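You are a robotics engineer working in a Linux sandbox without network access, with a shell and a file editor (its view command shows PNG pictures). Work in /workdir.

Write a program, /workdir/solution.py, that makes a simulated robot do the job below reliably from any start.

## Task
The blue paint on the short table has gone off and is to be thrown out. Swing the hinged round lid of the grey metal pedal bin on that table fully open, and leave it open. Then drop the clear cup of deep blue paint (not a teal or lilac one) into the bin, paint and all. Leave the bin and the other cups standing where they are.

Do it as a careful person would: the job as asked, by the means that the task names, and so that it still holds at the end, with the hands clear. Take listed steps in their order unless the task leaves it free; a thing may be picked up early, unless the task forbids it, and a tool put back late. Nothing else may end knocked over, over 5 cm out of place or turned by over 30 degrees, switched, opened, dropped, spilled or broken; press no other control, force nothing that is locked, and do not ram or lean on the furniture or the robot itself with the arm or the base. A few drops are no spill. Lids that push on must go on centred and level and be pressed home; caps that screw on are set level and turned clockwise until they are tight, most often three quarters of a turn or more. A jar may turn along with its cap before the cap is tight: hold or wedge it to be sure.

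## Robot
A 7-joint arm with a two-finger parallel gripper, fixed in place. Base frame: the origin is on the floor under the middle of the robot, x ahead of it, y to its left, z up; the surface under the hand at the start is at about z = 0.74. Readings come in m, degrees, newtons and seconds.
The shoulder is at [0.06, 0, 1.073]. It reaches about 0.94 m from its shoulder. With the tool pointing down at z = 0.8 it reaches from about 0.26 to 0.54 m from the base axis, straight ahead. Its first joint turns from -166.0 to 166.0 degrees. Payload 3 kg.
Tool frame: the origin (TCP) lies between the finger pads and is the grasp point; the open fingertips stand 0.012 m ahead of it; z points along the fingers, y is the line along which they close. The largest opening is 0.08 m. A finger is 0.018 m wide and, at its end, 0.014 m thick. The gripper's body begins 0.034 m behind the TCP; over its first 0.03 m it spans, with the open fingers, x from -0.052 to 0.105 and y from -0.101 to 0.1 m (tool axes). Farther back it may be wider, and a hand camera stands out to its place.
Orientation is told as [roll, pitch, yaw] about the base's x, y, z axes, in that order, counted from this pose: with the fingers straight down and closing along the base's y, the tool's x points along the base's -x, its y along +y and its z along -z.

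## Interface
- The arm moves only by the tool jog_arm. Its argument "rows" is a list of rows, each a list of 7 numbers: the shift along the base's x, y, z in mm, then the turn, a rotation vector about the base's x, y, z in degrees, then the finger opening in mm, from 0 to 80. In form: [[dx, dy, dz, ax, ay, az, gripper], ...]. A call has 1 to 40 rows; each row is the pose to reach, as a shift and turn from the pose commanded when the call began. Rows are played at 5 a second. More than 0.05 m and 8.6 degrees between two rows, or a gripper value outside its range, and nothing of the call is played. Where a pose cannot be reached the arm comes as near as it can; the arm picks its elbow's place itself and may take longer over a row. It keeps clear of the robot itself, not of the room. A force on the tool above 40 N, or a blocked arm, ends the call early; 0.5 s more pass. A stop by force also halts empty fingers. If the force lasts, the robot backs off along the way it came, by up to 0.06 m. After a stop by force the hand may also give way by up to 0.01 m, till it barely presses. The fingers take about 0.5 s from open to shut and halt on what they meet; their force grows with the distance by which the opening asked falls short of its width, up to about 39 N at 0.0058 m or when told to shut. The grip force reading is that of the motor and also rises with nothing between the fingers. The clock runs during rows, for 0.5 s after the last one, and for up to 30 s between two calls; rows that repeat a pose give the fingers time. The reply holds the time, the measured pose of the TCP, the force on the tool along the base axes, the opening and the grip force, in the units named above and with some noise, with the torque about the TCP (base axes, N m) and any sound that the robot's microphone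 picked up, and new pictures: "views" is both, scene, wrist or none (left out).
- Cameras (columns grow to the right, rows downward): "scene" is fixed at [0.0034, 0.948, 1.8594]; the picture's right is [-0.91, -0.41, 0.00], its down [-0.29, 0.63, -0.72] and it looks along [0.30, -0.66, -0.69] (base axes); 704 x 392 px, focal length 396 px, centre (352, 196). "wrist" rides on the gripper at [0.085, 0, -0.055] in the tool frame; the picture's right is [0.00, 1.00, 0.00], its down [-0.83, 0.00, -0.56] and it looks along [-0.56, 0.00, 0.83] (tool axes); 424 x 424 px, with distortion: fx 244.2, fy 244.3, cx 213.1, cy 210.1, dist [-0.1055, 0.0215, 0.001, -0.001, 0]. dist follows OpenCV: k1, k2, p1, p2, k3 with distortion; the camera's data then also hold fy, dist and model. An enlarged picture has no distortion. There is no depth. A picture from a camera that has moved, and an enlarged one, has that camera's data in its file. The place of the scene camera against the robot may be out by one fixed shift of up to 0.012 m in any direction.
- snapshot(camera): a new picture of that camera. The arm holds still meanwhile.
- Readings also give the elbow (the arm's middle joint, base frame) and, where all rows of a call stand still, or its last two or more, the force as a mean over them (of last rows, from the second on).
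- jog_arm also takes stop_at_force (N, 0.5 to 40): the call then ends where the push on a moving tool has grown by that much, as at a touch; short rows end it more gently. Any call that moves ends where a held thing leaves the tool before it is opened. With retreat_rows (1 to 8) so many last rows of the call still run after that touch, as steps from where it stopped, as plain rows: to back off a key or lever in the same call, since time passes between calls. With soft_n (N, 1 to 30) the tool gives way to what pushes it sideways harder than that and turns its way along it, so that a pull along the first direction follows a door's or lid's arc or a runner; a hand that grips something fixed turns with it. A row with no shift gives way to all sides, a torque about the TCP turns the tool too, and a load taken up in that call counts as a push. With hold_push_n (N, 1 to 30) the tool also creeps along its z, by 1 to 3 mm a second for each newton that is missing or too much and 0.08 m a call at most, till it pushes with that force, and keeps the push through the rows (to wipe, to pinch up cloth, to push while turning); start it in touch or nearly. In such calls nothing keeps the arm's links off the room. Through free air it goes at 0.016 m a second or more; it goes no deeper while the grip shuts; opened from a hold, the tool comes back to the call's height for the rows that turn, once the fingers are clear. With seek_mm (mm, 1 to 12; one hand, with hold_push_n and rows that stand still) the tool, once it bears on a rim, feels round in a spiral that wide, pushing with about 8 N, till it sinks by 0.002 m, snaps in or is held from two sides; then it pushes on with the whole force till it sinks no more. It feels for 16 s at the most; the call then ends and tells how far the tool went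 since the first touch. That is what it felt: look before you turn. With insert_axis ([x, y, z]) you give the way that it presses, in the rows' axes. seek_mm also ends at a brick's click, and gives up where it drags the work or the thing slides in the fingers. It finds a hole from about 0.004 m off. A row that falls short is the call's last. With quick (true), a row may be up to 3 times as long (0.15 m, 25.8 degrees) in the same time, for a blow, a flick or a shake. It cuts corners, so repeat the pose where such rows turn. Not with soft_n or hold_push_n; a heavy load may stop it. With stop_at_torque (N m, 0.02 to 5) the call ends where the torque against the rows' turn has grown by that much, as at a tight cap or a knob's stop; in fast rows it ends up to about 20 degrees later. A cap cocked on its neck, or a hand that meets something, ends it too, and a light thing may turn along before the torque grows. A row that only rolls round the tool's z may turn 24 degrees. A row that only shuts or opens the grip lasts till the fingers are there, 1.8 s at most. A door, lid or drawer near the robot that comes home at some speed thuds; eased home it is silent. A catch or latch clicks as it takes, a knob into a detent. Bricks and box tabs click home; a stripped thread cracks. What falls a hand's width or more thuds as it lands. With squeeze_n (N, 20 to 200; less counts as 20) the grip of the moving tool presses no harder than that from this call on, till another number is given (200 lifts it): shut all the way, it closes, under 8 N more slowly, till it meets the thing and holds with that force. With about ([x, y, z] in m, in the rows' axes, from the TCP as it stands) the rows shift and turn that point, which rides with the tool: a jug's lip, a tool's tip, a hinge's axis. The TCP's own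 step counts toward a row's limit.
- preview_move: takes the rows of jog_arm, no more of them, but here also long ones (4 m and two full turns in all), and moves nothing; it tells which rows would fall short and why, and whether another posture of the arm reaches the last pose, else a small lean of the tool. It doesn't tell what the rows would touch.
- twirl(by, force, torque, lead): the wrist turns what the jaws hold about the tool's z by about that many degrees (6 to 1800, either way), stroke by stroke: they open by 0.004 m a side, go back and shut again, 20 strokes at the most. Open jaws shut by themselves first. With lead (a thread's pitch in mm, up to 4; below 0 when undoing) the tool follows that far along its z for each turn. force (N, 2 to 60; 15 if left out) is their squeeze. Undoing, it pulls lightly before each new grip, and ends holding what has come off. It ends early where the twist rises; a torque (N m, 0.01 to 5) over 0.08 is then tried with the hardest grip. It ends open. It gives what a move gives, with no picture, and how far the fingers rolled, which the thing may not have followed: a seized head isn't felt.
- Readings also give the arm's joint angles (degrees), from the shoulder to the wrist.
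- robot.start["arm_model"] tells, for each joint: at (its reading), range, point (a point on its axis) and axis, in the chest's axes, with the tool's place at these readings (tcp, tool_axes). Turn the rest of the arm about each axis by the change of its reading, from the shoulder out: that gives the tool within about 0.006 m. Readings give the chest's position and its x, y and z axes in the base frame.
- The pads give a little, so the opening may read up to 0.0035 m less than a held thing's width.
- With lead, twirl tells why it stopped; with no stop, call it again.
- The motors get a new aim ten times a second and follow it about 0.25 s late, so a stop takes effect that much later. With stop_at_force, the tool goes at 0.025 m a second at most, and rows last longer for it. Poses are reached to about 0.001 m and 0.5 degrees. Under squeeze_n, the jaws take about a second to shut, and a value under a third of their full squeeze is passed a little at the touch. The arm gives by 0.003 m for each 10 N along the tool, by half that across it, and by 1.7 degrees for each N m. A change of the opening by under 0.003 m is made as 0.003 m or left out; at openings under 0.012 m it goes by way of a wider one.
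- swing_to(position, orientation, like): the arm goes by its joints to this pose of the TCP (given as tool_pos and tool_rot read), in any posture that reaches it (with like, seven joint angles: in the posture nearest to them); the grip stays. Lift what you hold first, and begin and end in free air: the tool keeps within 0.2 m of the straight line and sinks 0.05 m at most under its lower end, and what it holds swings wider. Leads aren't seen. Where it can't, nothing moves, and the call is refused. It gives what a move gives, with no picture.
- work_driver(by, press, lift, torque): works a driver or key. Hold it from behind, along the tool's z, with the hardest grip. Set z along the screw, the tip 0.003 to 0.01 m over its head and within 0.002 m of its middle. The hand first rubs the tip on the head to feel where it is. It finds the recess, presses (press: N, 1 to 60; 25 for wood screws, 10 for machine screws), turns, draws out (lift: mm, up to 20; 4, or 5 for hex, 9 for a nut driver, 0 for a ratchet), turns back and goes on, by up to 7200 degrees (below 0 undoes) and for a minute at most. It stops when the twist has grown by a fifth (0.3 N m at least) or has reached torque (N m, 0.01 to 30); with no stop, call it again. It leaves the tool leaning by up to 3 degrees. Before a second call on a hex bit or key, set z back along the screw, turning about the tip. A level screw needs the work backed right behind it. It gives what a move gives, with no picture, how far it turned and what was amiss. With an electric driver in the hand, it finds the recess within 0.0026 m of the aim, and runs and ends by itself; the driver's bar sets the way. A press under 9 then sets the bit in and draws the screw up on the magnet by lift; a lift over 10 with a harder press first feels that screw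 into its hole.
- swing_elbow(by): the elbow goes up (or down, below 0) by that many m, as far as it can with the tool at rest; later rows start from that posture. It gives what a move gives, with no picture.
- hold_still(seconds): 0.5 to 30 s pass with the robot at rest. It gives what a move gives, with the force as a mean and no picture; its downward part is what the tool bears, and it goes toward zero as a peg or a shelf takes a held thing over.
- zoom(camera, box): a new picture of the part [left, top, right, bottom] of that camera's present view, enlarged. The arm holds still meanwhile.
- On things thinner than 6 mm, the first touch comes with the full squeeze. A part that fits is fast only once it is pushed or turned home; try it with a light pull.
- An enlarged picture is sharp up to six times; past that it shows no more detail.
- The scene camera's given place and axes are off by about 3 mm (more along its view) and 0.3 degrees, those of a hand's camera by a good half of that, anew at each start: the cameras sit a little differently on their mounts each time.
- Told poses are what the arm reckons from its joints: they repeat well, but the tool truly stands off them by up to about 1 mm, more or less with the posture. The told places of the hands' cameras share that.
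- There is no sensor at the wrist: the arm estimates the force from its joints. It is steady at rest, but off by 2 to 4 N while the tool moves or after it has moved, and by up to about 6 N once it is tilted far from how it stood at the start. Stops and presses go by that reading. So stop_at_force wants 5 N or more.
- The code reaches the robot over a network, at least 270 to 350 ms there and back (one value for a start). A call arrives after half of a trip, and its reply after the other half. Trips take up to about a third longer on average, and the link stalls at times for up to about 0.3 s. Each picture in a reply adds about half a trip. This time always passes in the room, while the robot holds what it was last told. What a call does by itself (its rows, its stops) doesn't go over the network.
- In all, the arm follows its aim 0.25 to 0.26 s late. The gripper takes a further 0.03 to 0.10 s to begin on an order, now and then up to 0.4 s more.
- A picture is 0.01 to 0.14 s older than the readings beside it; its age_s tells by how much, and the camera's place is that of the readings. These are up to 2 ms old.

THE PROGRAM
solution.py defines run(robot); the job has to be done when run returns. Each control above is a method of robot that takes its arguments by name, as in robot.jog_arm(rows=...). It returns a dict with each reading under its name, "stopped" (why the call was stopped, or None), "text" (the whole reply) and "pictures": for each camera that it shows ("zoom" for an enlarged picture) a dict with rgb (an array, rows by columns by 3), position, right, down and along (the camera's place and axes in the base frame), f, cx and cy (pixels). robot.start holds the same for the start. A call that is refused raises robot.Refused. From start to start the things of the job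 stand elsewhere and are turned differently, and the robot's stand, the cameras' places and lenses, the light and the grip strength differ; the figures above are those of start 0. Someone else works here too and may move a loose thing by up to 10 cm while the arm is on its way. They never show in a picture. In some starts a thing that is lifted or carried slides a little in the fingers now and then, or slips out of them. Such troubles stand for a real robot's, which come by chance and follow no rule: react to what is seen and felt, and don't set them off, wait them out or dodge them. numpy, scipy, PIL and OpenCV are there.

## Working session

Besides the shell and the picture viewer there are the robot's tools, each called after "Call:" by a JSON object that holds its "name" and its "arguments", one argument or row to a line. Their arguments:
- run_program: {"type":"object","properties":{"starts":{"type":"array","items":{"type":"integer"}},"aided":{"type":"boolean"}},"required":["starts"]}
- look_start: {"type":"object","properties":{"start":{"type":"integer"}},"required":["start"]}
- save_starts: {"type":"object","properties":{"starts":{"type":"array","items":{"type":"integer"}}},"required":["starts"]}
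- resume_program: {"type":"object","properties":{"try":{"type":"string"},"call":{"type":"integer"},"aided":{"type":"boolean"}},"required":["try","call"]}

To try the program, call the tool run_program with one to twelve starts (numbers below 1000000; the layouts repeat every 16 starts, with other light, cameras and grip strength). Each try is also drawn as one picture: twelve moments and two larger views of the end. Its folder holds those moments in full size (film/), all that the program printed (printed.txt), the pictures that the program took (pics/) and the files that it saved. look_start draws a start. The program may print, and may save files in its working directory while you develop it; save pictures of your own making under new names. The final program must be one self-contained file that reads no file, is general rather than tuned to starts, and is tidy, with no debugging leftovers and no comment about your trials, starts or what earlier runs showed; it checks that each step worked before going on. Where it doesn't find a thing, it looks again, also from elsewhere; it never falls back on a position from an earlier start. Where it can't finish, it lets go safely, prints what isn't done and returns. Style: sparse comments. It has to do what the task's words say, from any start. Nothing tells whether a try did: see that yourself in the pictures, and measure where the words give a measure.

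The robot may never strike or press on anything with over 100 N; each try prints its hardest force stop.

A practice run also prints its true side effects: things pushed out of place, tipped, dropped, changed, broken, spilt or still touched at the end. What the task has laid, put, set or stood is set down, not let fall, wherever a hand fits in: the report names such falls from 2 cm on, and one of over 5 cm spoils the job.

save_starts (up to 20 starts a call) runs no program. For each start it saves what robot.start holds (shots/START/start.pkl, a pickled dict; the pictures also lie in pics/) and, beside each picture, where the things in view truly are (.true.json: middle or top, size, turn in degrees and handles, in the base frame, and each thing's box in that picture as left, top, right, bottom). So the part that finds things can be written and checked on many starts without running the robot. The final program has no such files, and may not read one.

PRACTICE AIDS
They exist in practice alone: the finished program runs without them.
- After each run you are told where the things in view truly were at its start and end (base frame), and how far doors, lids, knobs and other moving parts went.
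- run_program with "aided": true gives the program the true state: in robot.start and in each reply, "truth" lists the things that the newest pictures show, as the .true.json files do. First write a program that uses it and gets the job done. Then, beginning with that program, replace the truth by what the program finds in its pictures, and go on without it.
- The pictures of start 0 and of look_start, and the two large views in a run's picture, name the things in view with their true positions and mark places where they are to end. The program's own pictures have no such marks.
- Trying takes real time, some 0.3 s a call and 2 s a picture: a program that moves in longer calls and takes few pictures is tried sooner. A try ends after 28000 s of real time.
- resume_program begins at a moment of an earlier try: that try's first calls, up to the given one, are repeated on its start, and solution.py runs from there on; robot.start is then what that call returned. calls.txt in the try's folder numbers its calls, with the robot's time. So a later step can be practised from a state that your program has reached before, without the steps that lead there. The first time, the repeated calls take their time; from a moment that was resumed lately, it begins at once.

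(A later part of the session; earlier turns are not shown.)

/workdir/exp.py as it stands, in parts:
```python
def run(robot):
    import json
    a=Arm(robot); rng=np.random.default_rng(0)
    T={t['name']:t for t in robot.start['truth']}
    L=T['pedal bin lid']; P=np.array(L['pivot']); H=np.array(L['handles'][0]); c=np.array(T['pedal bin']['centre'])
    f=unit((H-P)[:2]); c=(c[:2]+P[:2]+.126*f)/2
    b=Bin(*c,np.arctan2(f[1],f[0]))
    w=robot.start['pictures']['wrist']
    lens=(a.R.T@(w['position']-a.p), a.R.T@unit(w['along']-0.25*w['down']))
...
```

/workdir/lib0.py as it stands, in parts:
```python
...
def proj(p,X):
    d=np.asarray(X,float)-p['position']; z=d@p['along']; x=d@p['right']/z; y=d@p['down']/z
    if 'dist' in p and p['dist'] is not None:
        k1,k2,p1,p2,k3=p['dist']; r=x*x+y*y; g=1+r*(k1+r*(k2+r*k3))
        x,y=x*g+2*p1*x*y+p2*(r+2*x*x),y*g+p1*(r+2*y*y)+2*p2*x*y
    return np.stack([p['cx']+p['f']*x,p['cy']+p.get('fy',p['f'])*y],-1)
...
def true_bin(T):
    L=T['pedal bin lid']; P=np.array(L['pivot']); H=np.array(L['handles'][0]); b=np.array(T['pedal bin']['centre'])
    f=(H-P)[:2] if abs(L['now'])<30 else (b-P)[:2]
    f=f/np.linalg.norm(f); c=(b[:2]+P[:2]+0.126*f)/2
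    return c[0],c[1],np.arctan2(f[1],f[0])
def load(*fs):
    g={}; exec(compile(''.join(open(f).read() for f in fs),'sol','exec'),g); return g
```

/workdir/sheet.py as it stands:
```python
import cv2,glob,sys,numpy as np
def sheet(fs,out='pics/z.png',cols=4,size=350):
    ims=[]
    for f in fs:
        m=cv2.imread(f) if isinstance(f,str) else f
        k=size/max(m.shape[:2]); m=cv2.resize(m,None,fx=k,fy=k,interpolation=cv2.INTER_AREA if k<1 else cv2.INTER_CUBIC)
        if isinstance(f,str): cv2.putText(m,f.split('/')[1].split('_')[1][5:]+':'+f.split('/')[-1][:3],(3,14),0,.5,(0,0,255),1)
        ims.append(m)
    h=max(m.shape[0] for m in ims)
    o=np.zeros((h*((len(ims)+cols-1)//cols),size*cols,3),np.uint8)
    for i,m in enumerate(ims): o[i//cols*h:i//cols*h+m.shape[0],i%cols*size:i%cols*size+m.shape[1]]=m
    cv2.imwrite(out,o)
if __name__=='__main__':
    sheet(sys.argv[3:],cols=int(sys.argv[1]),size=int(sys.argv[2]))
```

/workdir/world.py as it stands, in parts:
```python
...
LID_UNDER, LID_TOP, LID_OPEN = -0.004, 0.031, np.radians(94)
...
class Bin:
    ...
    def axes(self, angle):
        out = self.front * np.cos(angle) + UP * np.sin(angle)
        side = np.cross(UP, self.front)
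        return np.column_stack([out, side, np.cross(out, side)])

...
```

Call:
{"name": "run_program", "arguments": {
  "starts": [17,18,19,20,21,22,23,24],
  "aided": true
}}

```text
start 17: the program ran to its end; ended at 75 s after 34 calls; force stops 0; side effects: none; picture: runs/010_start17/film.png
truly, at the start (base frame, m): pedal bin lid middle [0.491, 0.418, 1.103], turned to -0.0 degrees (shut 0.0, open 94.0); paint cup middle [0.125, 0.335, 0.783], turned -117.0 degrees; pedal bin middle [0.491, 0.419, 0.912], turned 23.0 degrees
truly, at the end (base frame, m): pedal bin lid middle [0.434, 0.556, 1.214], turned to 94.0 degrees (shut 0.0, open 94.0); paint cup middle [0.485, 0.441, 0.807], turned -165.0 degrees; pedal bin middle [0.491, 0.419, 0.912], turned 23.0 degrees
truly, parts that move: pedal bin lid turns from 0 (shut) to 94 (open) degrees: -0 at the start, -0 to 94 on the way, 94 at the end; pedal turns from 0 (shut) to 6 (open) degrees: -0 at the start, -0 to -0 on the way, -0 at the end
43] [1.0, 0.5, -4.0] 0.0583 18.5 94.0 [0.491, 0.419, 0.912] [0.183, 0.371, 0.993] [ 55. -18.  13. 145.  13.  63.  33.] []
carry 61.2 None [0.3307, 0.3219, 1.2392] [-0.3, 0.1, -2.6] 0.0583 17.9 94.0 [0.491, 0.419, 0.912] [0.33, 0.322, 1.218] [ 44. -19.   2. 112.   9.  96.  34.] []
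carry 64.7 None [0.4919, 0.4224, 1.19] [-0.1, -1.1, -3.5] 0.0583 18.1 94.0 [0.491, 0.419, 0.912] [0.491, 0.423, 1.169] [40. 14.  0. 83. 12. 92. 44.] []
sunk 67.2 None [0.4918, 0.4229, 1.0881] [-0.1, -0.4, -0.5] 0.0583 17.6 94.0 [0.491, 0.419, 0.912] [0.491, 0.424, 1.067] [40. 14.  1. 97. 13. 77. 42.] []
let 69.1 None [0.4911, 0.4223, 1.0881] [0.4, 0.0, -0.9] 0.08 0.0 94.0 [0.491, 0.419, 0.912] [0.485, 0.441, 0.807] [40. 14.  1. 97. 13. 77. 42.] ["joints allow a turn about the tool's z of: [80.0, -250.0]", 'heard: thud']
back 71.0 None [0.492, 0.4221, 1.1902] [-0.9, -0.1, -3.8] 0.08 0.0 94.0 [0.491, 0.419, 0.912] [0.485, 0.441, 0.807] [39. 13.  1. 83. 13. 92. 45.] []
way 1 [ 34.  15.  -5.  54.  23. 109.  96.]

start 18: the program ran to its end; ended at 77 s after 36 calls; force stops 0; side effects: none; picture: runs/010_start18/film.png
truly, at the start (base frame, m): pedal bin lid middle [0.454, 0.58, 1.103], turned to -0.0 degrees (shut 0.0, open 94.0); paint cup middle [0.096, 0.452, 0.783], turned -8.0 degrees; pedal bin middle [0.455, 0.58, 0.912], turned -91.0 degrees
truly, at the end (base frame, m): pedal bin lid middle [0.603, 0.578, 1.214], turned to 94.0 degrees (shut 0.0, open 94.0); paint cup middle [0.451, 0.577, 0.807], turned -51.0 degrees; pedal bin middle [0.455, 0.58, 0.912], turned -91.0 degrees
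truly, parts that move: pedal bin lid turns from 0 (shut) to 94 (open) degrees: -0 at the start, -0 to 94 on the way, 94 at the end; pedal turns from 0 (shut) to 6 (open) degrees: -0 at the start, -0 to -0 on the way, -0 at the end
 94.0 [0.455, 0.58, 0.912] [0.073, 0.55, 1.083] [ 73.  -1.  16. 115.   0.  66. -62.] []
carry 63.4 None [0.2325, 0.5292, 1.2031] [0.3, -0.6, -2.3] 0.0576 18.8 94.0 [0.455, 0.58, 0.912] [0.233, 0.529, 1.183] [ 64.  -2.   8. 101.  -0.  80. -63.] []
carry 66.7 None [0.4469, 0.5754, 1.1899] [-0.1, -1.3, -1.3] 0.0576 18.3 94.0 [0.455, 0.58, 0.912] [0.448, 0.576, 1.17] [ 60.  26.  -4.  66.   1.  86. -64.] []
sunk 69.2 None [0.4471, 0.5763, 1.0928] [-1.0, 1.0, -0.9] 0.0576 18.7 94.0 [0.455, 0.58, 0.912] [0.448, 0.577, 1.073] [ 59.  25.  -3.  82.   0.  71. -64.] []
let 70.9 None [0.4475, 0.5764, 1.092] [0.6, -1.0, 0.1] 0.0796 0.0 94.0 [0.455, 0.58, 0.912] [0.451, 0.577, 0.807] [ 59.  25.  -3.  81.   0.  72. -64.] ["joints allow a turn about the tool's z of: [190.0, -150.0]", 'heard: thud']
back 72.8 None [0.4466, 0.5757, 1.1897] [1.2, 0.9, -0.5] 0.0796 0.2 94.0 [0.455, 0.58, 0.912] [0.451, 0.577, 0.807] [ 58.  26.  -2.  66.  -0.  86. -63.] []
way 1 [  60.   18.    4.   53.  -14.   94. -139.]

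start 19: the program ran to its end; ended at 84 s after 37 calls; force stops 0; side effects: none; picture: runs/010_start19/film.png
truly, at the start (base frame, m): pedal bin lid middle [0.71, 0.19, 1.103], turned to -0.0 degrees (shut 0.0, open 94.0); paint cup middle [0.233, 0.295, 0.783], turned 164.0 degrees; pedal bin middle [0.71, 0.191, 0.912], turned 9.0 degrees
truly, at the end (base frame, m): pedal bin lid middle [0.688, 0.337, 1.214], turned to 94.0 degrees (shut 0.0, open 94.0); paint cup middle [0.707, 0.204, 0.807], turned 146.0 degrees; pedal bin middle [0.71, 0.191, 0.912], turned 8.0 degrees
truly, parts that move: pedal bin lid turns from 0 (shut) to 94 (open) degrees: -0 at the start, -0 to 94 on the way, 94 at the end; pedal turns from 0 (shut) to 6 (open) degrees: -0 at the start, -0 to -0 on the way, -0 at the end
4.0 [0.71, 0.191, 0.912] [0.215, 0.324, 1.048] [ 31. -32.  30. 144.  14.  74. -14.] []
carry 71.1 None [0.5702, 0.1731, 1.2423] [-0.9, -0.5, -0.1] 0.0584 17.2 94.0 [0.71, 0.191, 0.912] [0.57, 0.175, 1.222] [ 12.   0.   7.  92.  -1.  93. -38.] []
carry 73.7 None [0.7031, 0.186, 1.1899] [-2.1, -0.2, -0.1] 0.0584 17.7 94.0 [0.71, 0.191, 0.912] [0.703, 0.19, 1.17] [ 10.  25.   6.  66.   3.  92. -36.] []
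sunk 76.2 None [0.7035, 0.186, 1.0953] [-1.4, -0.4, -0.4] 0.0584 17.0 94.0 [0.71, 0.191, 0.912] [0.704, 0.19, 1.075] [ 10.  24.   6.  82.   3.  78. -37.] []
let 78.0 None [0.7038, 0.1862, 1.0958] [-1.7, -0.6, -0.4] 0.0794 0.1 94.0 [0.71, 0.191, 0.912] [0.707, 0.204, 0.807] [ 10.  24.   6.  81.   2.  78. -37.] ["joints allow a turn about the tool's z of: [160.0, -180.0]", 'heard: thud']
back 79.9 None [0.7036, 0.1857, 1.1895] [-1.5, -0.3, 0.4] 0.0794 0.1 94.0 [0.71, 0.191, 0.912] [0.707, 0.204, 0.807] [ 10.  25.   6.  66.   2.  93. -35.] []
way 1 [  17.   16.   11.   56.  -20.   96. -129.]

start 20: the program ran to its end; ended at 79 s after 36 calls; force stops 0; side effects: none; picture: runs/010_start20/film.png
truly, at the start (base frame, m): pedal bin lid middle [0.394, 0.73, 1.103], turned to -0.0 degrees (shut 0.0, open 94.0); paint cup middle [0.228, 0.421, 0.783], turned 5.0 degrees; pedal bin middle [0.395, 0.73, 0.912], turned -91.0 degrees; paper towel middle [0.606, -0.009, 0.914], its own corners [[0.61, -0.109, 0.862], [0.617, 0.09, 0.86], [0.601, 0.09, 0.967], [0.596, -0.107, 0.969]], 27% lying open
truly, at the end (base frame, m): pedal bin lid middle [0.543, 0.728, 1.214], turned to 94.0 degrees (shut 0.0, open 94.0); paint cup middle [0.391, 0.768, 0.807], turned 89.0 degrees; pedal bin middle [0.395, 0.73, 0.912], turned -91.0 degrees
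truly, parts that move: pedal bin lid turns from 0 (shut) to 94 (open) degrees: -0 at the start, -0 to 94 on the way, 94 at the end; pedal turns from 0 (shut) to 6 (open) degrees: -0 at the start, -0 to -0 on the way, -0 at the end
.177] [  56.  -28.    9.  128.    4.   80. -130.] []
carry 66.0 None [0.31, 0.5297, 1.2507] [-0.3, 0.6, -0.4] 0.0584 16.2 94.0 [0.395, 0.73, 0.912] [0.31, 0.533, 1.231] [  57.   -0.    7.   94.    2.   78. -155.] []
carry 69.5 None [0.3764, 0.714, 1.1889] [1.0, -0.2, -1.0] 0.0584 16.4 94.0 [0.395, 0.73, 0.912] [0.378, 0.719, 1.169] [  59.   38.   12.   51.   -5.   76. -179.] []
sunk 72.1 None [0.3763, 0.7147, 1.0872] [0.9, 1.2, -0.9] 0.0584 16.4 94.0 [0.395, 0.73, 0.912] [0.378, 0.72, 1.068] [  59.   36.   10.   70.   -4.   59. -178.] []
let 73.8 None [0.3762, 0.7147, 1.0869] [1.0, -0.1, 0.3] 0.0799 0.0 94.0 [0.395, 0.73, 0.912] [0.391, 0.768, 0.807] [  58.   36.   10.   70.   -4.   59. -179.] ["joints allow a turn about the tool's z of: [310.0, -30.0]", 'heard: thud, thud']
back 75.7 None [0.3755, 0.7145, 1.1886] [0.9, 0.3, -0.5] 0.0799 0.1 94.0 [0.395, 0.73, 0.912] [0.391, 0.768, 0.807] [  60.   39.   11.   49.   -5.   77. -178.] []
way 1 [  57.   22.   13.   53.   -6.   79. -188.]

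start 21: the program ran to its end; ended at 84 s after 39 calls; force stops 0; side effects: none; picture: runs/010_start21/film.png
truly, at the start (base frame, m): pedal bin lid middle [0.411, 0.755, 1.103], turned to -0.0 degrees (shut 0.0, open 94.0); paint cup middle [0.176, 0.611, 0.783], turned -109.0 degrees; pedal bin middle [0.412, 0.754, 0.912], turned -122.0 degrees
truly, at the end (base frame, m): pedal bin lid middle [0.537, 0.675, 1.214], turned to 94.0 degrees (shut 0.0, open 94.0); paint cup middle [0.457, 0.8, 0.807], turned -147.0 degrees; pedal bin middle [0.412, 0.754, 0.912], turned -122.0 degrees
truly, parts that move: pedal bin lid turns from 0 (shut) to 94 (open) degrees: -0 at the start, -0 to 94 on the way, 94 at the end; pedal turns from 0 (shut) to 6 (open) degrees: -0 at the start, -0 to -0 on the way, -0 at the end
 0.581, 1.171] [  62.    7.   13.   92.   -2.   81. -164.] []
carry 68.1 None [0.3099, 0.6679, 1.2126] [0.4, 0.1, -1.1] 0.056 15.7 94.0 [0.412, 0.754, 0.912] [0.313, 0.671, 1.192] [  66.   23.    6.   70.   -6.   76. -149.] []
carry 70.7 None [0.4051, 0.7411, 1.1892] [0.0, -0.4, -0.5] 0.056 16.2 94.0 [0.412, 0.754, 0.912] [0.41, 0.748, 1.17] [  65.   42.    3.   46.   -8.   69. -136.] []
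sunk 72.9 None [0.4061, 0.742, 1.1087] [0.8, -1.0, -0.7] 0.056 16.1 94.0 [0.412, 0.754, 0.912] [0.411, 0.749, 1.089] [  64.   39.    3.   64.   -9.   54. -134.] []
let 74.6 None [0.4053, 0.7404, 1.1104] [-0.1, 0.3, 1.2] 0.08 0.0 94.0 [0.412, 0.754, 0.912] [0.457, 0.8, 0.807] [  64.   38.    3.   64.   -9.   54. -134.] ["joints allow a turn about the tool's z of: [270.0, -80.0]", 'heard: thud']
back 76.4 None [0.4057, 0.7414, 1.1876] [-0.6, -0.8, 0.1] 0.08 0.0 94.0 [0.412, 0.754, 0.912] [0.457, 0.8, 0.807] [  64.   43.    4.   46.   -9.   69. -136.] []
way 3 [  56.   24.    8.   52.    2.   76. -179.]

start 22: the program ran to its end; ended at 93 s after 41 calls; force stops 0; side effects: none; picture: runs/010_start22/film.png
truly, at the start (base frame, m): pedal bin lid middle [0.407, 0.473, 1.103], turned to -0.0 degrees (shut 0.0, open 94.0); paint cup middle [0.127, 0.435, 0.783], turned 159.0 degrees; pedal bin middle [0.406, 0.473, 0.912], turned 90.0 degrees
truly, at the end (base frame, m): pedal bin lid middle [0.258, 0.473, 1.214], turned to 94.0 degrees (shut 0.0, open 94.0); paint cup middle [0.362, 0.428, 0.791], turned 130.0 degrees; pedal bin middle [0.406, 0.473, 0.912], turned 90.0 degrees
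truly, parts that move: pedal bin lid turns from 0 (shut) to 94 (open) degrees: -0 at the start, -0 to 94 on the way, 94 at the end; pedal turns from 0 (shut) to 6 (open) degrees: -0 at the start, -0 to -0 on the way, -0 at the end
0.406, 0.473, 0.912] [0.101, 0.276, 1.221] [ 74. -50.   4. 135.   4.  94. -45.] []
carry 75.7 None [0.4414, 0.2829, 1.3675] [0.3, -0.2, 0.3] 0.0581 14.9 94.0 [0.406, 0.473, 0.912] [0.438, 0.285, 1.346] [ 63.  -5. -29.  78.   8. 111. -73.] []
carry 79.9 None [0.4049, 0.4561, 1.1888] [-2.2, -0.3, 2.4] 0.0581 14.6 94.0 [0.406, 0.473, 0.912] [0.399, 0.461, 1.169] [ 66.   5. -21.  96.  23.  86. -55.] []
sunk 82.1 None [0.4052, 0.4561, 1.1187] [0.4, 0.1, -0.8] 0.0581 14.7 94.0 [0.406, 0.473, 0.912] [0.399, 0.461, 1.099] [ 65.   6. -20. 104.  24.  78. -59.] []
let 83.8 None [0.4044, 0.457, 1.1185] [0.3, -0.2, -0.1] 0.0802 0.1 94.0 [0.406, 0.473, 0.912] [0.362, 0.428, 0.791] [ 65.   6. -20. 104.  24.  78. -58.] ["joints allow a turn about the tool's z of: [180.0, -150.0]", 'heard: thud']
back 85.5 None [0.4047, 0.4562, 1.1885] [1.5, -0.2, -0.1] 0.0802 0.0 94.0 [0.406, 0.473, 0.912] [0.362, 0.428, 0.791] [ 64.   5. -19.  95.  22.  87. -55.] []
way 3 [  73.    6.  -10.   67.  -15.  101. -105.]

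start 23: the program ran to its end; ended at 79 s after 38 calls; force stops 0; side effects: none; picture: runs/010_start23/film.png
truly, at the start (base frame, m): pedal bin lid middle [0.316, 0.418, 1.103], turned to -0.0 degrees (shut 0.0, open 94.0); paint cup middle [0.083, 0.364, 0.783], turned 129.0 degrees; pedal bin middle [0.317, 0.418, 0.912], turned -85.0 degrees
truly, at the end (base frame, m): pedal bin lid middle [0.465, 0.43, 1.214], turned to 94.0 degrees (shut 0.0, open 94.0); paint cup middle [0.295, 0.394, 0.807], turned 132.0 degrees; pedal bin middle [0.317, 0.418, 0.912], turned -85.0 degrees
truly, parts that move: pedal bin lid turns from 0 (shut) to 94 (open) degrees: -0 at the start, -0 to 94 on the way, 94 at the end; pedal turns from 0 (shut) to 6 (open) degrees: -0 at the start, -0 to -0 on the way, -0 at the end
.4 94.0 [0.317, 0.418, 0.912] [0.066, 0.407, 1.076] [ 69. -22.  22. 135.  -3.  74. -52.] []
carry 67.5 None [0.2143, 0.4811, 1.2463] [-0.7, 1.3, 0.2] 0.0583 18.7 94.0 [0.317, 0.418, 0.912] [0.214, 0.48, 1.224] [ 61.  -5.  16.  98. -11.  95. -67.] []
carry 70.1 None [0.305, 0.4056, 1.1909] [-1.3, 3.2, -0.4] 0.0583 19.1 94.0 [0.317, 0.418, 0.912] [0.304, 0.404, 1.169] [ 55. -12.   8. 114. -11.  85. -81.] []
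sunk 72.6 None [0.3054, 0.4063, 1.0789] [0.2, 2.8, 0.9] 0.0583 19.3 94.0 [0.317, 0.418, 0.912] [0.304, 0.405, 1.057] [ 54.  -9.   9. 127. -12.  69. -77.] []
let 74.3 None [0.3054, 0.4064, 1.0792] [0.2, 2.8, 1.6] 0.08 0.0 94.0 [0.317, 0.418, 0.912] [0.295, 0.394, 0.807] [ 54.  -9.   9. 127. -12.  69. -77.] ["joints allow a turn about the tool's z of: [200.0, -130.0]", 'heard: thud']
back 76.1 None [0.3049, 0.4046, 1.1922] [-0.5, 3.5, 0.6] 0.08 0.1 94.0 [0.317, 0.418, 0.912] [0.295, 0.394, 0.807] [ 58. -12.   6. 114. -12.  85. -80.] []
way 1 [  63.  -13.    9.   90.  -18.   99. -103.]

start 24: the program ran to its end; ended at 96 s after 38 calls; force stops 0; side effects: none; picture: runs/010_start24/film.png
truly, at the start (base frame, m): pedal bin lid middle [0.463, 0.53, 1.103], turned to -0.0 degrees (shut 0.0, open 94.0); paint cup middle [0.212, 0.574, 0.783], turned 89.0 degrees; pedal bin middle [0.462, 0.53, 0.912], turned 74.0 degrees
truly, at the end (base frame, m): pedal bin lid middle [0.32, 0.572, 1.214], turned to 94.0 degrees (shut 0.0, open 94.0); paint cup middle [0.449, 0.559, 0.807], turned -25.0 degrees; pedal bin middle [0.462, 0.53, 0.912], turned 74.0 degrees
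truly, parts that move: pedal bin lid turns from 0 (shut) to 94 (open) degrees: -0 at the start, -0 to 94 on the way, 94 at the end; pedal turns from 0 (shut) to 6 (open) degrees: -0 at the start, -0 to -0 on the way, -0 at the end
8 18.5 94.0 [0.462, 0.53, 0.912] [0.114, 0.48, 1.251] [ 83.  -6.   0.  94.   1. 101.   4.] []
carry 79.2 None [0.3095, 0.1888, 1.2817] [-1.0, 0.7, -1.2] 0.0578 18.5 94.0 [0.462, 0.53, 0.912] [0.308, 0.193, 1.262] [ 67. -41. -24. 121.  -2. 103.  11.] []
carry 85.1 None [0.4688, 0.564, 1.1888] [-1.1, -1.1, -0.9] 0.0578 18.2 94.0 [0.462, 0.53, 0.912] [0.465, 0.571, 1.17] [ 66.  28. -28.  69.  43.  89.  41.] []
sunk 87.7 None [0.4687, 0.5637, 1.0814] [-1.9, 0.7, 0.4] 0.0578 18.6 94.0 [0.462, 0.53, 0.912] [0.465, 0.571, 1.063] [ 67.  28. -26.  84.  44.  76.  34.] []
let 89.6 None [0.4687, 0.5639, 1.0812] [-1.3, 0.9, -0.2] 0.0799 0.1 94.0 [0.462, 0.53, 0.912] [0.449, 0.559, 0.807] [ 67.  28. -26.  83.  44.  77.  33.] ["joints allow a turn about the tool's z of: [90.0, -250.0]", 'heard: thud']
back 91.6 None [0.4682, 0.5648, 1.1877] [-0.7, -0.5, -1.4] 0.0799 0.0 94.0 [0.462, 0.53, 0.912] [0.449, 0.559, 0.807] [ 65.  28. -28.  70.  42.  89.  41.] []
way 1 [ 65.  17. -38.  59.  37. 102.  91.]
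```

```bash
cd /workdir; sed -i "s/^def run(robot):/import builtins\n_f=open('dbg.txt','w')\ndef print(*a): builtins.print(*a,file=_f,flush=True)\ndef run(robot):/" exp.py; cat base.py world.py plan.py free.py cup.py exp.py > solution.py; grep -h -E "MOVED|REFUSED|OFF|None \[" runs/010*/printed.txt | grep -E "MOVED|REFUSED|OFF"; grep -h -E "^(over|grip|up) " runs/010*/printed.txt | cut -c1-130
```

```text
OFF [ 38.   7. -10.  67.  25. 101. 101.] [ 32.   7.  -3.  67.  24. 101. 102.]
OFF [-26.   4.  -9.  86.  17. 102. -41.] [-19.   4. -17.  86.  18. 102. -41.]
REFUSED [-12.  22. -12.  53.  67. 111.  99.]
OFF [-12.  22. -12.  53.  67. 111.  99.] [-21.  22.   3.  54.  61. 108. 100.]
REFUSED [ 99.  44. -26.  43. -28.  54.   6.]
OFF [ 99.  44. -26.  43. -28.  54.   6.] [ 91.  42.  -9.  42. -43.  57.  10.]
OFF [26.  6. 13. 65. 26. 97. 88.] [35.  6.  3. 65. 27. 97. 87.]
OFF [  49.    7.  -11.   44.   18.  115. -140.] [  41.    6.   -1.   44.   16.  115. -140.]
OFF [11.  7. -1. 76. 37. 90. 77.] [17.  7. -9. 75. 38. 91. 76.]
OFF [  64.    1.  -29.   62.   28.   95. -179.] [  23.    1.   13.   62.   26.   95. -178.]
over 26.5 None [0.4616, 0.5502, 1.364] [1.0, -1.8, -3.5] 0.0 32.4 94.0 [0.491, 0.419, 0.912] [0.125, 0.335, 0.783] [36.  3. 13. 88
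grip 51.0 None [0.1252, 0.3343, 0.8035] [-0.6, 0.4, -1.4] 0.0611 4.0 94.0 [0.491, 0.419, 0.912] [0.125, 0.334, 0.783] [ 59.   7.  
up 53.8 None [0.1246, 0.3356, 0.8883] [-0.4, 1.3, -2.9] 0.0583 18.3 94.0 [0.491, 0.419, 0.912] [0.125, 0.335, 0.867] [ 59. -10.  1
over 30.5 None [0.5845, 0.5695, 1.3592] [-5.7, -0.4, -1.3] 0.0 28.4 94.0 [0.455, 0.58, 0.912] [0.096, 0.452, 0.783] [  72.   28.  
grip 53.4 None [0.0957, 0.4519, 0.803] [0.9, 0.3, -0.8] 0.0587 10.9 94.0 [0.455, 0.58, 0.912] [0.096, 0.452, 0.783] [ 76.  17.   8
up 56.1 None [0.096, 0.452, 0.8877] [0.4, -0.6, -2.1] 0.0576 18.7 94.0 [0.455, 0.58, 0.912] [0.096, 0.452, 0.867] [ 74.   3.  12. 
over 33.1 None [0.6697, 0.3161, 1.3641] [-1.2, -2.7, -1.2] 0.0 35.2 94.0 [0.71, 0.191, 0.912] [0.233, 0.295, 0.783] [-0.  1. 23. 9
grip 58.7 None [0.2331, 0.2949, 0.8035] [-0.7, -0.9, 1.2] 0.0612 4.0 94.0 [0.71, 0.191, 0.912] [0.233, 0.295, 0.783] [ 25.   8.  3
up 61.4 None [0.2328, 0.2956, 0.8882] [-1.3, -0.5, -1.2] 0.0584 17.4 94.0 [0.71, 0.191, 0.912] [0.233, 0.295, 0.867] [ 28. -12.  3
over 31.6 None [0.5232, 0.7035, 1.3564] [-1.5, -0.2, -1.4] 0.0 18.8 94.0 [0.395, 0.73, 0.912] [0.228, 0.421, 0.783] [ 59.  30.  -2
grip 55.2 None [0.2287, 0.4208, 0.8028] [0.5, 0.5, -0.2] 0.0591 11.7 94.0 [0.395, 0.73, 0.912] [0.228, 0.421, 0.783] [ 56.  17.  1
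up 57.9 None [0.2274, 0.4207, 0.8882] [-0.2, 0.9, -1.6] 0.0584 16.2 94.0 [0.395, 0.73, 0.912] [0.227, 0.421, 0.868] [ 53.   3.  15
over 34.0 None [0.5076, 0.6542, 1.3607] [-3.4, 1.0, 1.2] 0.0 20.3 94.0 [0.412, 0.754, 0.912] [0.176, 0.611, 0.783] [ 61.  25.  -6.
grip 58.0 None [0.1754, 0.6114, 0.8037] [0.3, 0.2, 1.2] 0.0567 16.9 94.0 [0.412, 0.754, 0.912] [0.176, 0.611, 0.783] [  71.   36. 
up 60.8 None [0.1766, 0.6103, 0.8875] [0.4, 0.3, -0.7] 0.056 16.2 94.0 [0.412, 0.754, 0.912] [0.176, 0.61, 0.866] [  69.   26.   1
over 28.5 None [0.2764, 0.4546, 1.3647] [4.6, 1.2, 2.1] 0.0 18.2 94.0 [0.406, 0.473, 0.912] [0.127, 0.435, 0.783] [ 35. -26.  14. 
grip 62.5 None [0.1275, 0.4347, 0.8029] [0.4, 0.5, -1.2] 0.0585 12.9 94.0 [0.406, 0.473, 0.912] [0.127, 0.436, 0.783] [ 74.  16.  
up 65.2 None [0.1271, 0.4343, 0.8882] [1.8, -0.2, -0.1] 0.0585 15.0 94.0 [0.406, 0.473, 0.912] [0.127, 0.436, 0.866] [ 71.   1.  1
over 34.4 None [0.4432, 0.4494, 1.3632] [-4.9, 3.9, 1.9] 0.0 27.1 94.0 [0.317, 0.418, 0.912] [0.083, 0.364, 0.783] [ 69.   8.   0.
grip 57.6 None [0.0831, 0.3638, 0.8044] [0.2, 2.4, -0.3] 0.0597 11.2 94.0 [0.317, 0.418, 0.912] [0.083, 0.364, 0.783] [ 66.  10.  
up 60.3 None [0.0823, 0.364, 0.8897] [-0.2, 1.5, 1.1] 0.0583 19.2 94.0 [0.317, 0.418, 0.912] [0.082, 0.364, 0.868] [ 66.  -7.  24.
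over 30.5 None [0.3316, 0.538, 1.3604] [0.8, -1.5, -0.5] 0.0 32.7 94.0 [0.462, 0.53, 0.912] [0.212, 0.574, 0.783] [29. -5. 21. 95.
grip 64.8 None [0.2117, 0.5739, 0.8032] [-0.6, 0.1, -1.0] 0.0609 3.0 94.0 [0.462, 0.53, 0.912] [0.212, 0.574, 0.783] [ 81.  34.  -
up 67.7 None [0.2122, 0.5741, 0.8878] [-0.2, -0.3, -0.7] 0.0578 18.5 94.0 [0.462, 0.53, 0.912] [0.212, 0.574, 0.867] [ 82.  25.  -
```

Call:
{"name": "run_program", "arguments": {
  "starts": [25,26,27,28,29,30,31],
  "aided": true
}}

```text
start 25: the program ran to its end; ended at 76 s after 36 calls; force stops 0; side effects: none; picture: runs/011_start25/film.png
truly, at the start (base frame, m): pedal bin lid middle [0.439, 0.521, 1.103], turned to -0.0 degrees (shut 0.0, open 94.0); paint cup middle [0.161, 0.45, 0.783], turned -37.0 degrees; pedal bin middle [0.44, 0.521, 0.912], turned -114.0 degrees
truly, at the end (base frame, m): pedal bin lid middle [0.575, 0.461, 1.214], turned to 94.0 degrees (shut 0.0, open 94.0); paint cup middle [0.436, 0.532, 0.807], turned -129.0 degrees; pedal bin middle [0.44, 0.521, 0.912], turned -114.0 degrees
truly, parts that move: pedal bin lid turns from 0 (shut) to 94 (open) degrees: -0 at the start, -0 to 94 on the way, 94 at the end; pedal turns from 0 (shut) to 6 (open) degrees: -0 at the start, -0 to -0 on the way, -0 at the end

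start 26: the program ran to its end; ended at 96 s after 41 calls; force stops 0; side effects: none; picture: runs/011_start26/film.png
truly, at the start (base frame, m): pedal bin lid middle [0.388, 0.511, 1.103], turned to -0.0 degrees (shut 0.0, open 94.0); paint cup middle [0.099, 0.45, 0.783], turned -153.0 degrees; pedal bin middle [0.387, 0.511, 0.912], turned 100.0 degrees
truly, at the end (base frame, m): pedal bin lid middle [0.241, 0.486, 1.214], turned to 94.0 degrees (shut 0.0, open 94.0); paint cup middle [0.424, 0.539, 0.791], turned -34.0 degrees; pedal bin middle [0.387, 0.511, 0.912], turned 100.0 degrees
truly, parts that move: pedal bin lid turns from 0 (shut) to 94 (open) degrees: -0 at the start, -0 to 94 on the way, 94 at the end; pedal turns from 0 (shut) to 6 (open) degrees: -0 at the start, -0 to -0 on the way, -0 at the end

start 27: the program ran to its end; ended at 86 s after 38 calls; force stops 0; side effects: none; picture: runs/011_start27/film.png
truly, at the start (base frame, m): pedal bin lid middle [0.339, 0.457, 1.103], turned to -0.0 degrees (shut 0.0, open 94.0); paint cup middle [-0.01, 0.423, 0.783], turned -148.0 degrees; pedal bin middle [0.34, 0.457, 0.912], turned -108.0 degrees
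truly, at the end (base frame, m): pedal bin lid middle [0.481, 0.411, 1.214], turned to 94.0 degrees (shut 0.0, open 94.0); paint cup middle [0.333, 0.473, 0.807], turned -131.0 degrees; pedal bin middle [0.34, 0.457, 0.912], turned -108.0 degrees
truly, parts that move: pedal bin lid turns from 0 (shut) to 94 (open) degrees: -0 at the start, -0 to 94 on the way, 94 at the end; pedal turns from 0 (shut) to 6 (open) degrees: -0 at the start, -0 to -0 on the way, -0 at the end

start 28: the program ran to its end; ended at 79 s after 36 calls; force stops 0; side effects: none; picture: runs/011_start28/film.png
truly, at the start (base frame, m): pedal bin lid middle [0.5, 0.527, 1.103], turned to -0.0 degrees (shut 0.0, open 94.0); paint cup middle [0.163, 0.291, 0.783], turned 84.0 degrees; pedal bin middle [0.501, 0.527, 0.912], turned -86.0 degrees
truly, at the end (base frame, m): pedal bin lid middle [0.649, 0.537, 1.214], turned to 94.0 degrees (shut 0.0, open 94.0); paint cup middle [0.507, 0.524, 0.807], turned 123.0 degrees; pedal bin middle [0.501, 0.527, 0.912], turned -86.0 degrees
truly, parts that move: pedal bin lid turns from 0 (shut) to 94 (open) degrees: -0 at the start, -0 to 94 on the way, 94 at the end; pedal turns from 0 (shut) to 6 (open) degrees: -0 at the start, -0 to -0 on the way, -0 at the end

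start 29: the program ran to its end; ended at 85 s after 36 calls; force stops 0; side effects: none; picture: runs/011_start29/film.png
truly, at the start (base frame, m): pedal bin lid middle [0.337, 0.711, 1.103], turned to -0.0 degrees (shut 0.0, open 94.0); paint cup middle [0.031, 0.428, 0.783], turned 135.0 degrees; pedal bin middle [0.338, 0.711, 0.912], turned -98.0 degrees
truly, at the end (base frame, m): pedal bin lid middle [0.484, 0.69, 1.214], turned to 94.0 degrees (shut 0.0, open 94.0); paint cup middle [0.337, 0.715, 0.807], turned -157.0 degrees; pedal bin middle [0.338, 0.711, 0.912], turned -98.0 degrees
truly, parts that move: pedal bin lid turns from 0 (shut) to 94 (open) degrees: -0 at the start, -0 to 94 on the way, 94 at the end; pedal turns from 0 (shut) to 6 (open) degrees: -0 at the start, -0 to -0 on the way, -0 at the end

start 30: the program ran to its end; ended at 84 s after 38 calls; force stops 0; side effects: none; picture: runs/011_start30/film.png
truly, at the start (base frame, m): pedal bin lid middle [0.41, 0.436, 1.103], turned to -0.0 degrees (shut 0.0, open 94.0); paint cup middle [0.108, 0.378, 0.783], turned 149.0 degrees; pedal bin middle [0.411, 0.436, 0.912], turned -110.0 degrees
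truly, at the end (base frame, m): pedal bin lid middle [0.55, 0.386, 1.214], turned to 94.0 degrees (shut 0.0, open 94.0); paint cup middle [0.413, 0.441, 0.807], turned 70.0 degrees; pedal bin middle [0.411, 0.436, 0.912], turned -110.0 degrees
truly, parts that move: pedal bin lid turns from 0 (shut) to 94 (open) degrees: -0 at the start, -0 to 94 on the way, 94 at the end; pedal turns from 0 (shut) to 6 (open) degrees: -0 at the start, -0 to -0 on the way, -0 at the end

start 31: the program ran to its end; ended at 89 s after 38 calls; force stops 0; side effects: none; picture: runs/011_start31/film.png
truly, at the start (base frame, m): pedal bin lid middle [0.636, 0.127, 1.103], turned to -0.0 degrees (shut 0.0, open 94.0); paint cup middle [0.257, 0.252, 0.783], turned -133.0 degrees; pedal bin middle [0.636, 0.126, 0.912], turned 177.0 degrees
truly, at the end (base frame, m): pedal bin lid middle [0.628, -0.022, 1.214], turned to 94.0 degrees (shut 0.0, open 94.0); paint cup middle [0.63, 0.131, 0.807], turned 151.0 degrees; pedal bin middle [0.636, 0.126, 0.912], turned 177.0 degrees
truly, parts that move: pedal bin lid turns from 0 (shut) to 94 (open) degrees: -0 at the start, -0 to 94 on the way, 94 at the end; pedal turns from 0 (shut) to 6 (open) degrees: -0 at the start, -0 to -0 on the way, -0 at the end
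```

```bash
cd /workdir; cat >> lib0.py <<'E'
import glob
def logs(pat='runs/0*/log.pkl'):
    d={}
    for f in sorted(glob.glob(pat)):
        L=pickle.load(open(f,'rb'))
        if len(L)>12: d[int(f.split('start')[1].split('/')[0])]=L
    return dict(sorted(d.items()))
def get(L,tag,cam): return [e for e in L if e['tag']==tag and e['cam']==cam]
def tr(e):
    d={}
    for x in e['truth']: d.setdefault(x['name'],x)
    return d
E
python3 -c "
from lib0 import *
from sheet import sheet
D=logs()
sheet([get(L,'top','zoom')[0]['pic']['rgb'][...,::-1] for L in D.values()],'pics/z.png',6,235)
sheet([get(L,'hover','zoom')[0]['pic']['rgb'][...,::-1] for L in D.values()],'pics/z2.png',6,235)
"
```

```text
(no output)
```

View /workdir/pics/z.png

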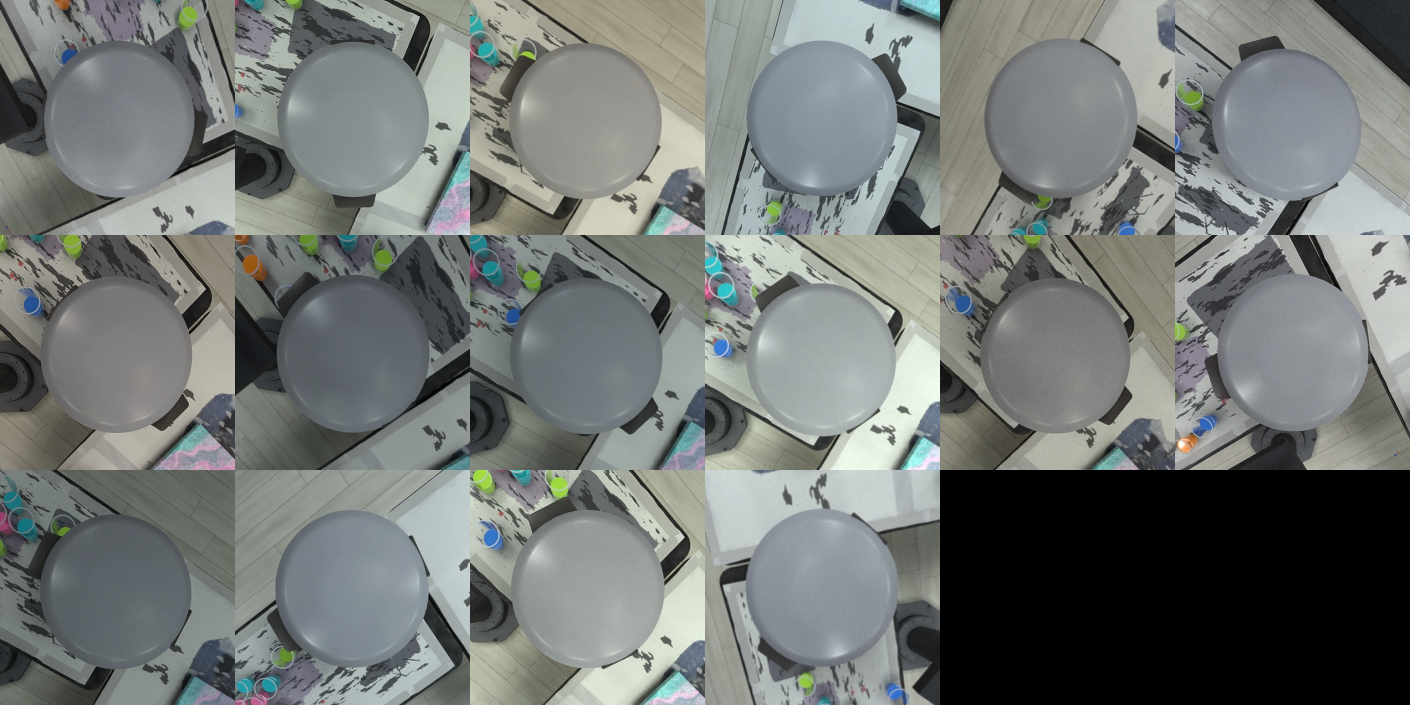

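View /workdir/pics/z2.png

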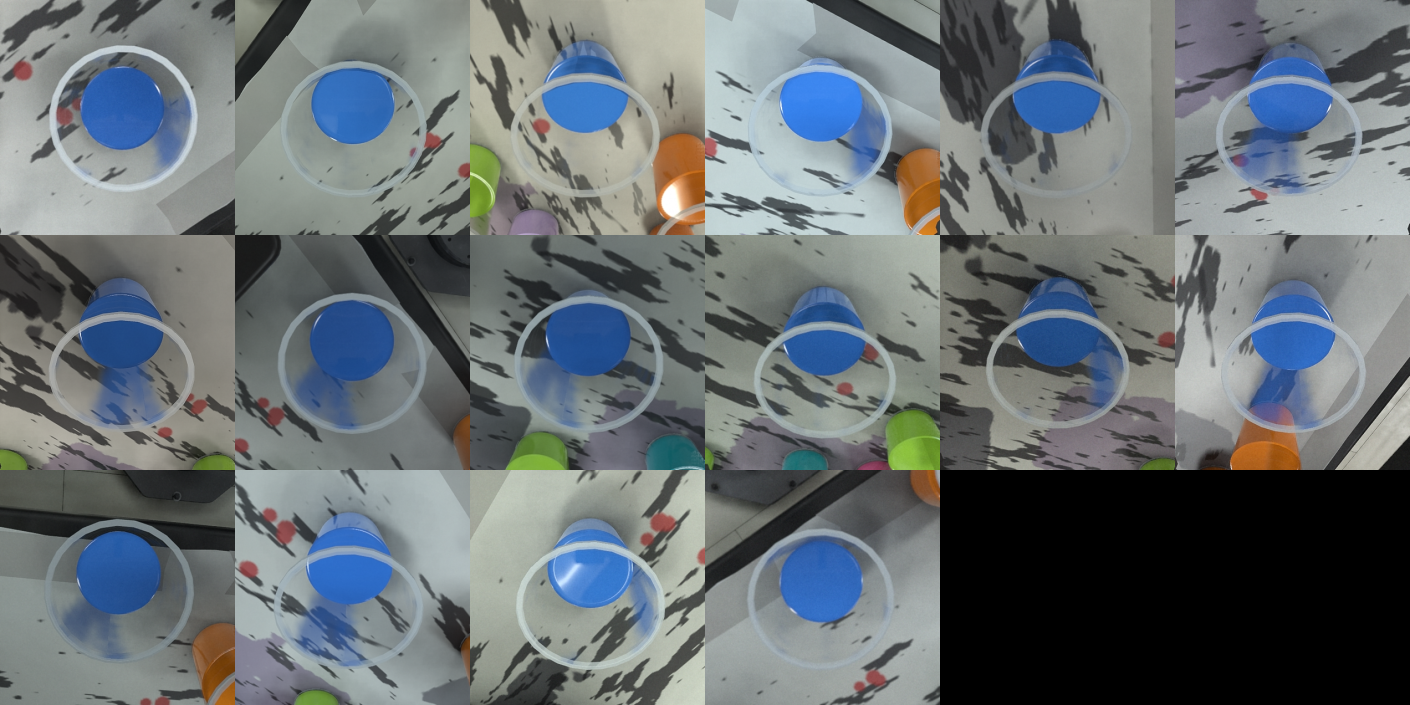

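```bash
cd /workdir; cat > cal.py <<'E'
from lib0 import *
globals().update(load('base.py','world.py'))
D=logs()
def samp(p,X):
    uv=proj(p,X).astype(np.float32); return cv2.remap(p['rgb'][...,::-1].copy(),uv[...,0],uv[...,1],cv2.INTER_LINEAR)
acc=[];acc2=[];acc3=[];acc4=[]
for k,L in D.items():
    e=get(L,'top','zoom')[0]; b=Bin(*true_bin(tr(e)))
    r,s=np.meshgrid(np.arange(-0.02,0.28,0.0005),np.arange(-.06,.06,.0005))
    acc.append(samp(e['pic'],b.hinge+np.stack([r,s,0*r+0.004],-1)@b.axes(0).T).astype(float))
    e=get(L,'open','zoom')[0]
    r,s=np.meshgrid(np.arange(-0.02,0.28,0.0005),np.arange(-.14,.14,.0005))
    acc4.append(samp(e['pic'],b.hinge+np.stack([r,s,0*r-0.002],-1)@b.axes(LID_OPEN).T).astype(float))
    acc2.append(samp(e['pic'],b.hinge+np.stack([r,s,0*r-0.004],-1)@b.axes(0).T).astype(float))
o=np.vstack([np.hstack([np.median(acc,0)]*2),np.hstack([np.median(acc2,0),np.median(acc4,0)])]).astype(np.uint8)
for x in (0.25,0.27,0,-0.01):
    for o0 in (0,600): cv2.line(o,(int((x+.02)/.0005)+o0,110),(int((x+.02)/.0005)+o0,130),(0,0,255),1); cv2.line(o,(int((x+.02)/.0005)+o0,510),(int((x+.02)/.0005)+o0,530),(0,0,255),1)
cv2.imwrite('pics/z.png',o)
M=np.median(acc,0).mean(-1)
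print('along',M[118:122].mean(0)[[*range(16,50,2),*range(530,596,2)]].round())
print('across tab',M[:,560][30:60:2].round(),M[:,560][180:210:2].round())
# cup: radius and height of paint disc and rim from two views
for k,L in D.items():
    out=[]
    es=[get(L,'cup','zoom')[0],get(L,'hover','zoom')[0]]
    c=np.array(tr(es[0])['paint cup']['centre'])
    from scipy.optimize import minimize
    def blue(p): 
        m=p['rgb'].astype(np.float32); return cv2.GaussianBlur((m[...,2]-m[...,0])/(m.sum(-1)+30),(0,0),1.2)
    Bs=[blue(e['pic']) for e in es]; Gs=[cv2.GaussianBlur(e['pic']['rgb'].astype(np.float32).mean(-1),(0,0),1) for e in es]
    a=np.linspace(0,2*np.pi,90,endpoint=False); u=np.stack([np.cos(a),np.sin(a),0*a],-1)
    def val(I,p,X):
        uv=proj(p,X); from scipy.ndimage import map_coordinates; return map_coordinates(I,[uv[:,1],uv[:,0]],order=1)
    def f(x):
        C=c+np.array([x[0],x[1],x[2]])/1000; return -sum((val(B,e['pic'],C+u*(x[3]/1000-.001))-val(B,e['pic'],C+u*(x[3]/1000+.001))).mean() for B,e in zip(Bs,es))
    def g(x):
        C=c+np.array([x[0],x[1],x[2]])/1000; return -sum(np.minimum(2*val(B,e['pic'],C+u*(x[3]/1000))-val(B,e['pic'],C+u*(x[3]/1000+.0025))-val(B,e['pic'],C+u*(x[3]/1000-.0025)),40).mean() for B,e in zip(Gs,es))
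    rng=np.random.default_rng(0)
    r1=min((minimize(f,np.array([0,0,-5,25])+rng.normal(0,1,4)*[1,1,4,1],method='Powell') for _ in range(4)),key=lambda r:r.fun)
    r2=min((minimize(g,np.array([r1.x[0],r1.x[1],41,31])+rng.normal(0,1,4)*[1,1,2,1],method='Powell') for _ in range(4)),key=lambda r:r.fun)
    print(k,r1.x.round(1),r2.x.round(1))
E
python3 cal.py
```

```text
along [157. 155. 155. 156. 162. 167. 164. 165. 152. 152. 115.  88.  90.  79.
 104. 111. 124. 118. 117. 114. 111. 111. 103.  94.  64.  49.  49.  49.
  50.  52.  53.  54.  54.  54.  54.  55.  57.  58.  58.  59.  60.  61.
  65.  82. 130. 146. 147. 152. 149. 149.]
across tab [146. 145. 143. 144. 140. 133. 119. 106.  97.  64.  56.  52.  51.  52.
  52.] [ 56.  56.  54.  59.  62.  64.  77.  96. 136. 144. 134. 125. 116.  96.
  96.]
16 [  2.5  -0.5 -10.5  25.7] [ 2.1 -0.7 38.  33. ]
17 [-0.1 -0.1 -3.6 24.7] [-0.1 -0.1 40.7 32.8]
18 [ 1.2  1.6 -4.2 25.5] [ 1.3  1.7 42.9 32.9]
19 [ 0.9 -1.4 -1.  24.4] [ 1.1 -1.3 41.8 32.1]
20 [ 1.7  0.8 -3.6 25.7] [ 2.   1.  43.4 32.9]
21 [-1.7  1.9 -1.7 24.7] [-1.7  2.2 44.1 32.2]
22 [-1.1 -1.8 -2.9 25. ] [-1.  -1.6 43.9 31.9]
23 [ 0.8  0.3 -0.8 24.7] [ 0.9  0.2 44.9 32.1]
24 [ 0.7 -1.1 -2.  24.7] [ 1.2 -0.4 41.8 32.8]
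25 [-3.7  4.3 -4.3 24.8] [-3.4  3.7 42.3 32.6]
26 [-0.4 -0.1 -5.5 24.8] [-0.1 -0.7 40.7 32.2]
27 [ 0.6  0.2 -1.5 24.7] [ 0.4  0.1 43.6 32.3]
28 [ 0.4 -2.6 -2.9 25.1] [ 1.1 -1.9 41.4 32.8]
29 [ 1.3  1.9 -3.9 25.3] [ 1.2  1.9 41.9 33. ]
30 [ 0.1  1.9 -5.2 25.5] [-0.2  1.8 42.7 32.3]
31 [ 2.2 -0.3 -6.4 25.3] [ 2.4  0.1 39.2 33. ]
```

View /workdir/pics/z.png

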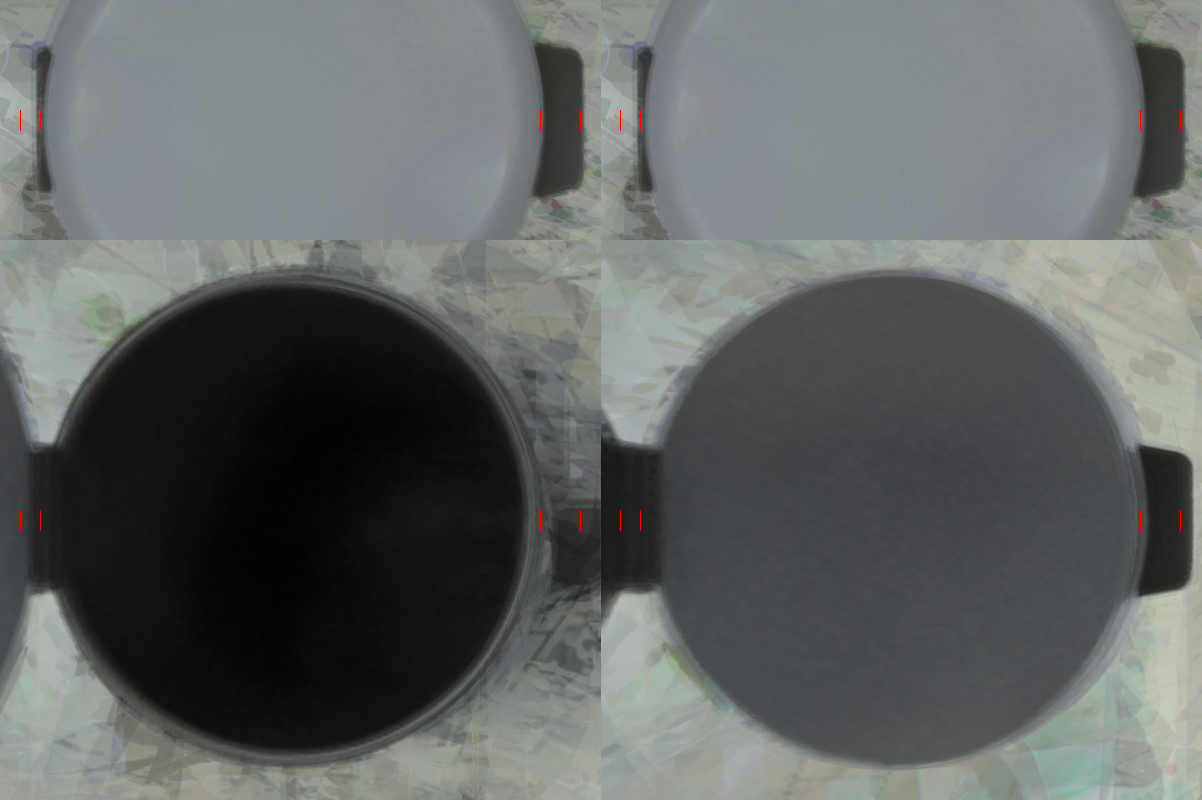

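```bash
cd /workdir; python3 -c "
from lib0 import *
from sheet import sheet
D=logs()
ims=[cv2.resize(get(D[k],'start','wrist')[0]['pic']['rgb'][260:400,0:140,::-1],None,fx=2.5,fy=2.5,interpolation=2) for k in (17,25,28,21)]+[cv2.resize(get(D[k],'start','wrist')[0]['pic']['rgb'][260:400,284:424,::-1],None,fx=2.5,fy=2.5,interpolation=2) for k in (17,25,28,21)]
sheet(ims,'pics/z.png',4,350)
for k in (17,25,28,21):
    e=get(D[k],'start','wrist')[0]; p=e['pic']; print((e['R'].T@(p['position']-e['p'])).round(4),(e['R'].T@p['along']).round(3),p['f'],p['cx'],p['cy'],p['dist'])
"
```

```text
[ 0.0843 -0.0004 -0.0545] [-0.562  0.     0.827] 244.2 213.1 210.1 [-0.1055  0.0215  0.001  -0.001   0.    ]
[ 0.0853  0.0008 -0.0544] [-0.562 -0.001  0.827] 244.2 213.1 210.1 [-0.1055  0.0215  0.001  -0.001   0.    ]
[ 0.0842 -0.0006 -0.0543] [-0.562 -0.001  0.827] 244.2 213.1 210.1 [-0.1055  0.0215  0.001  -0.001   0.    ]
[ 0.0844  0.0007 -0.0547] [-0.564 -0.     0.826] 244.2 213.1 210.1 [-0.1055  0.0215  0.001  -0.001   0.    ]
```

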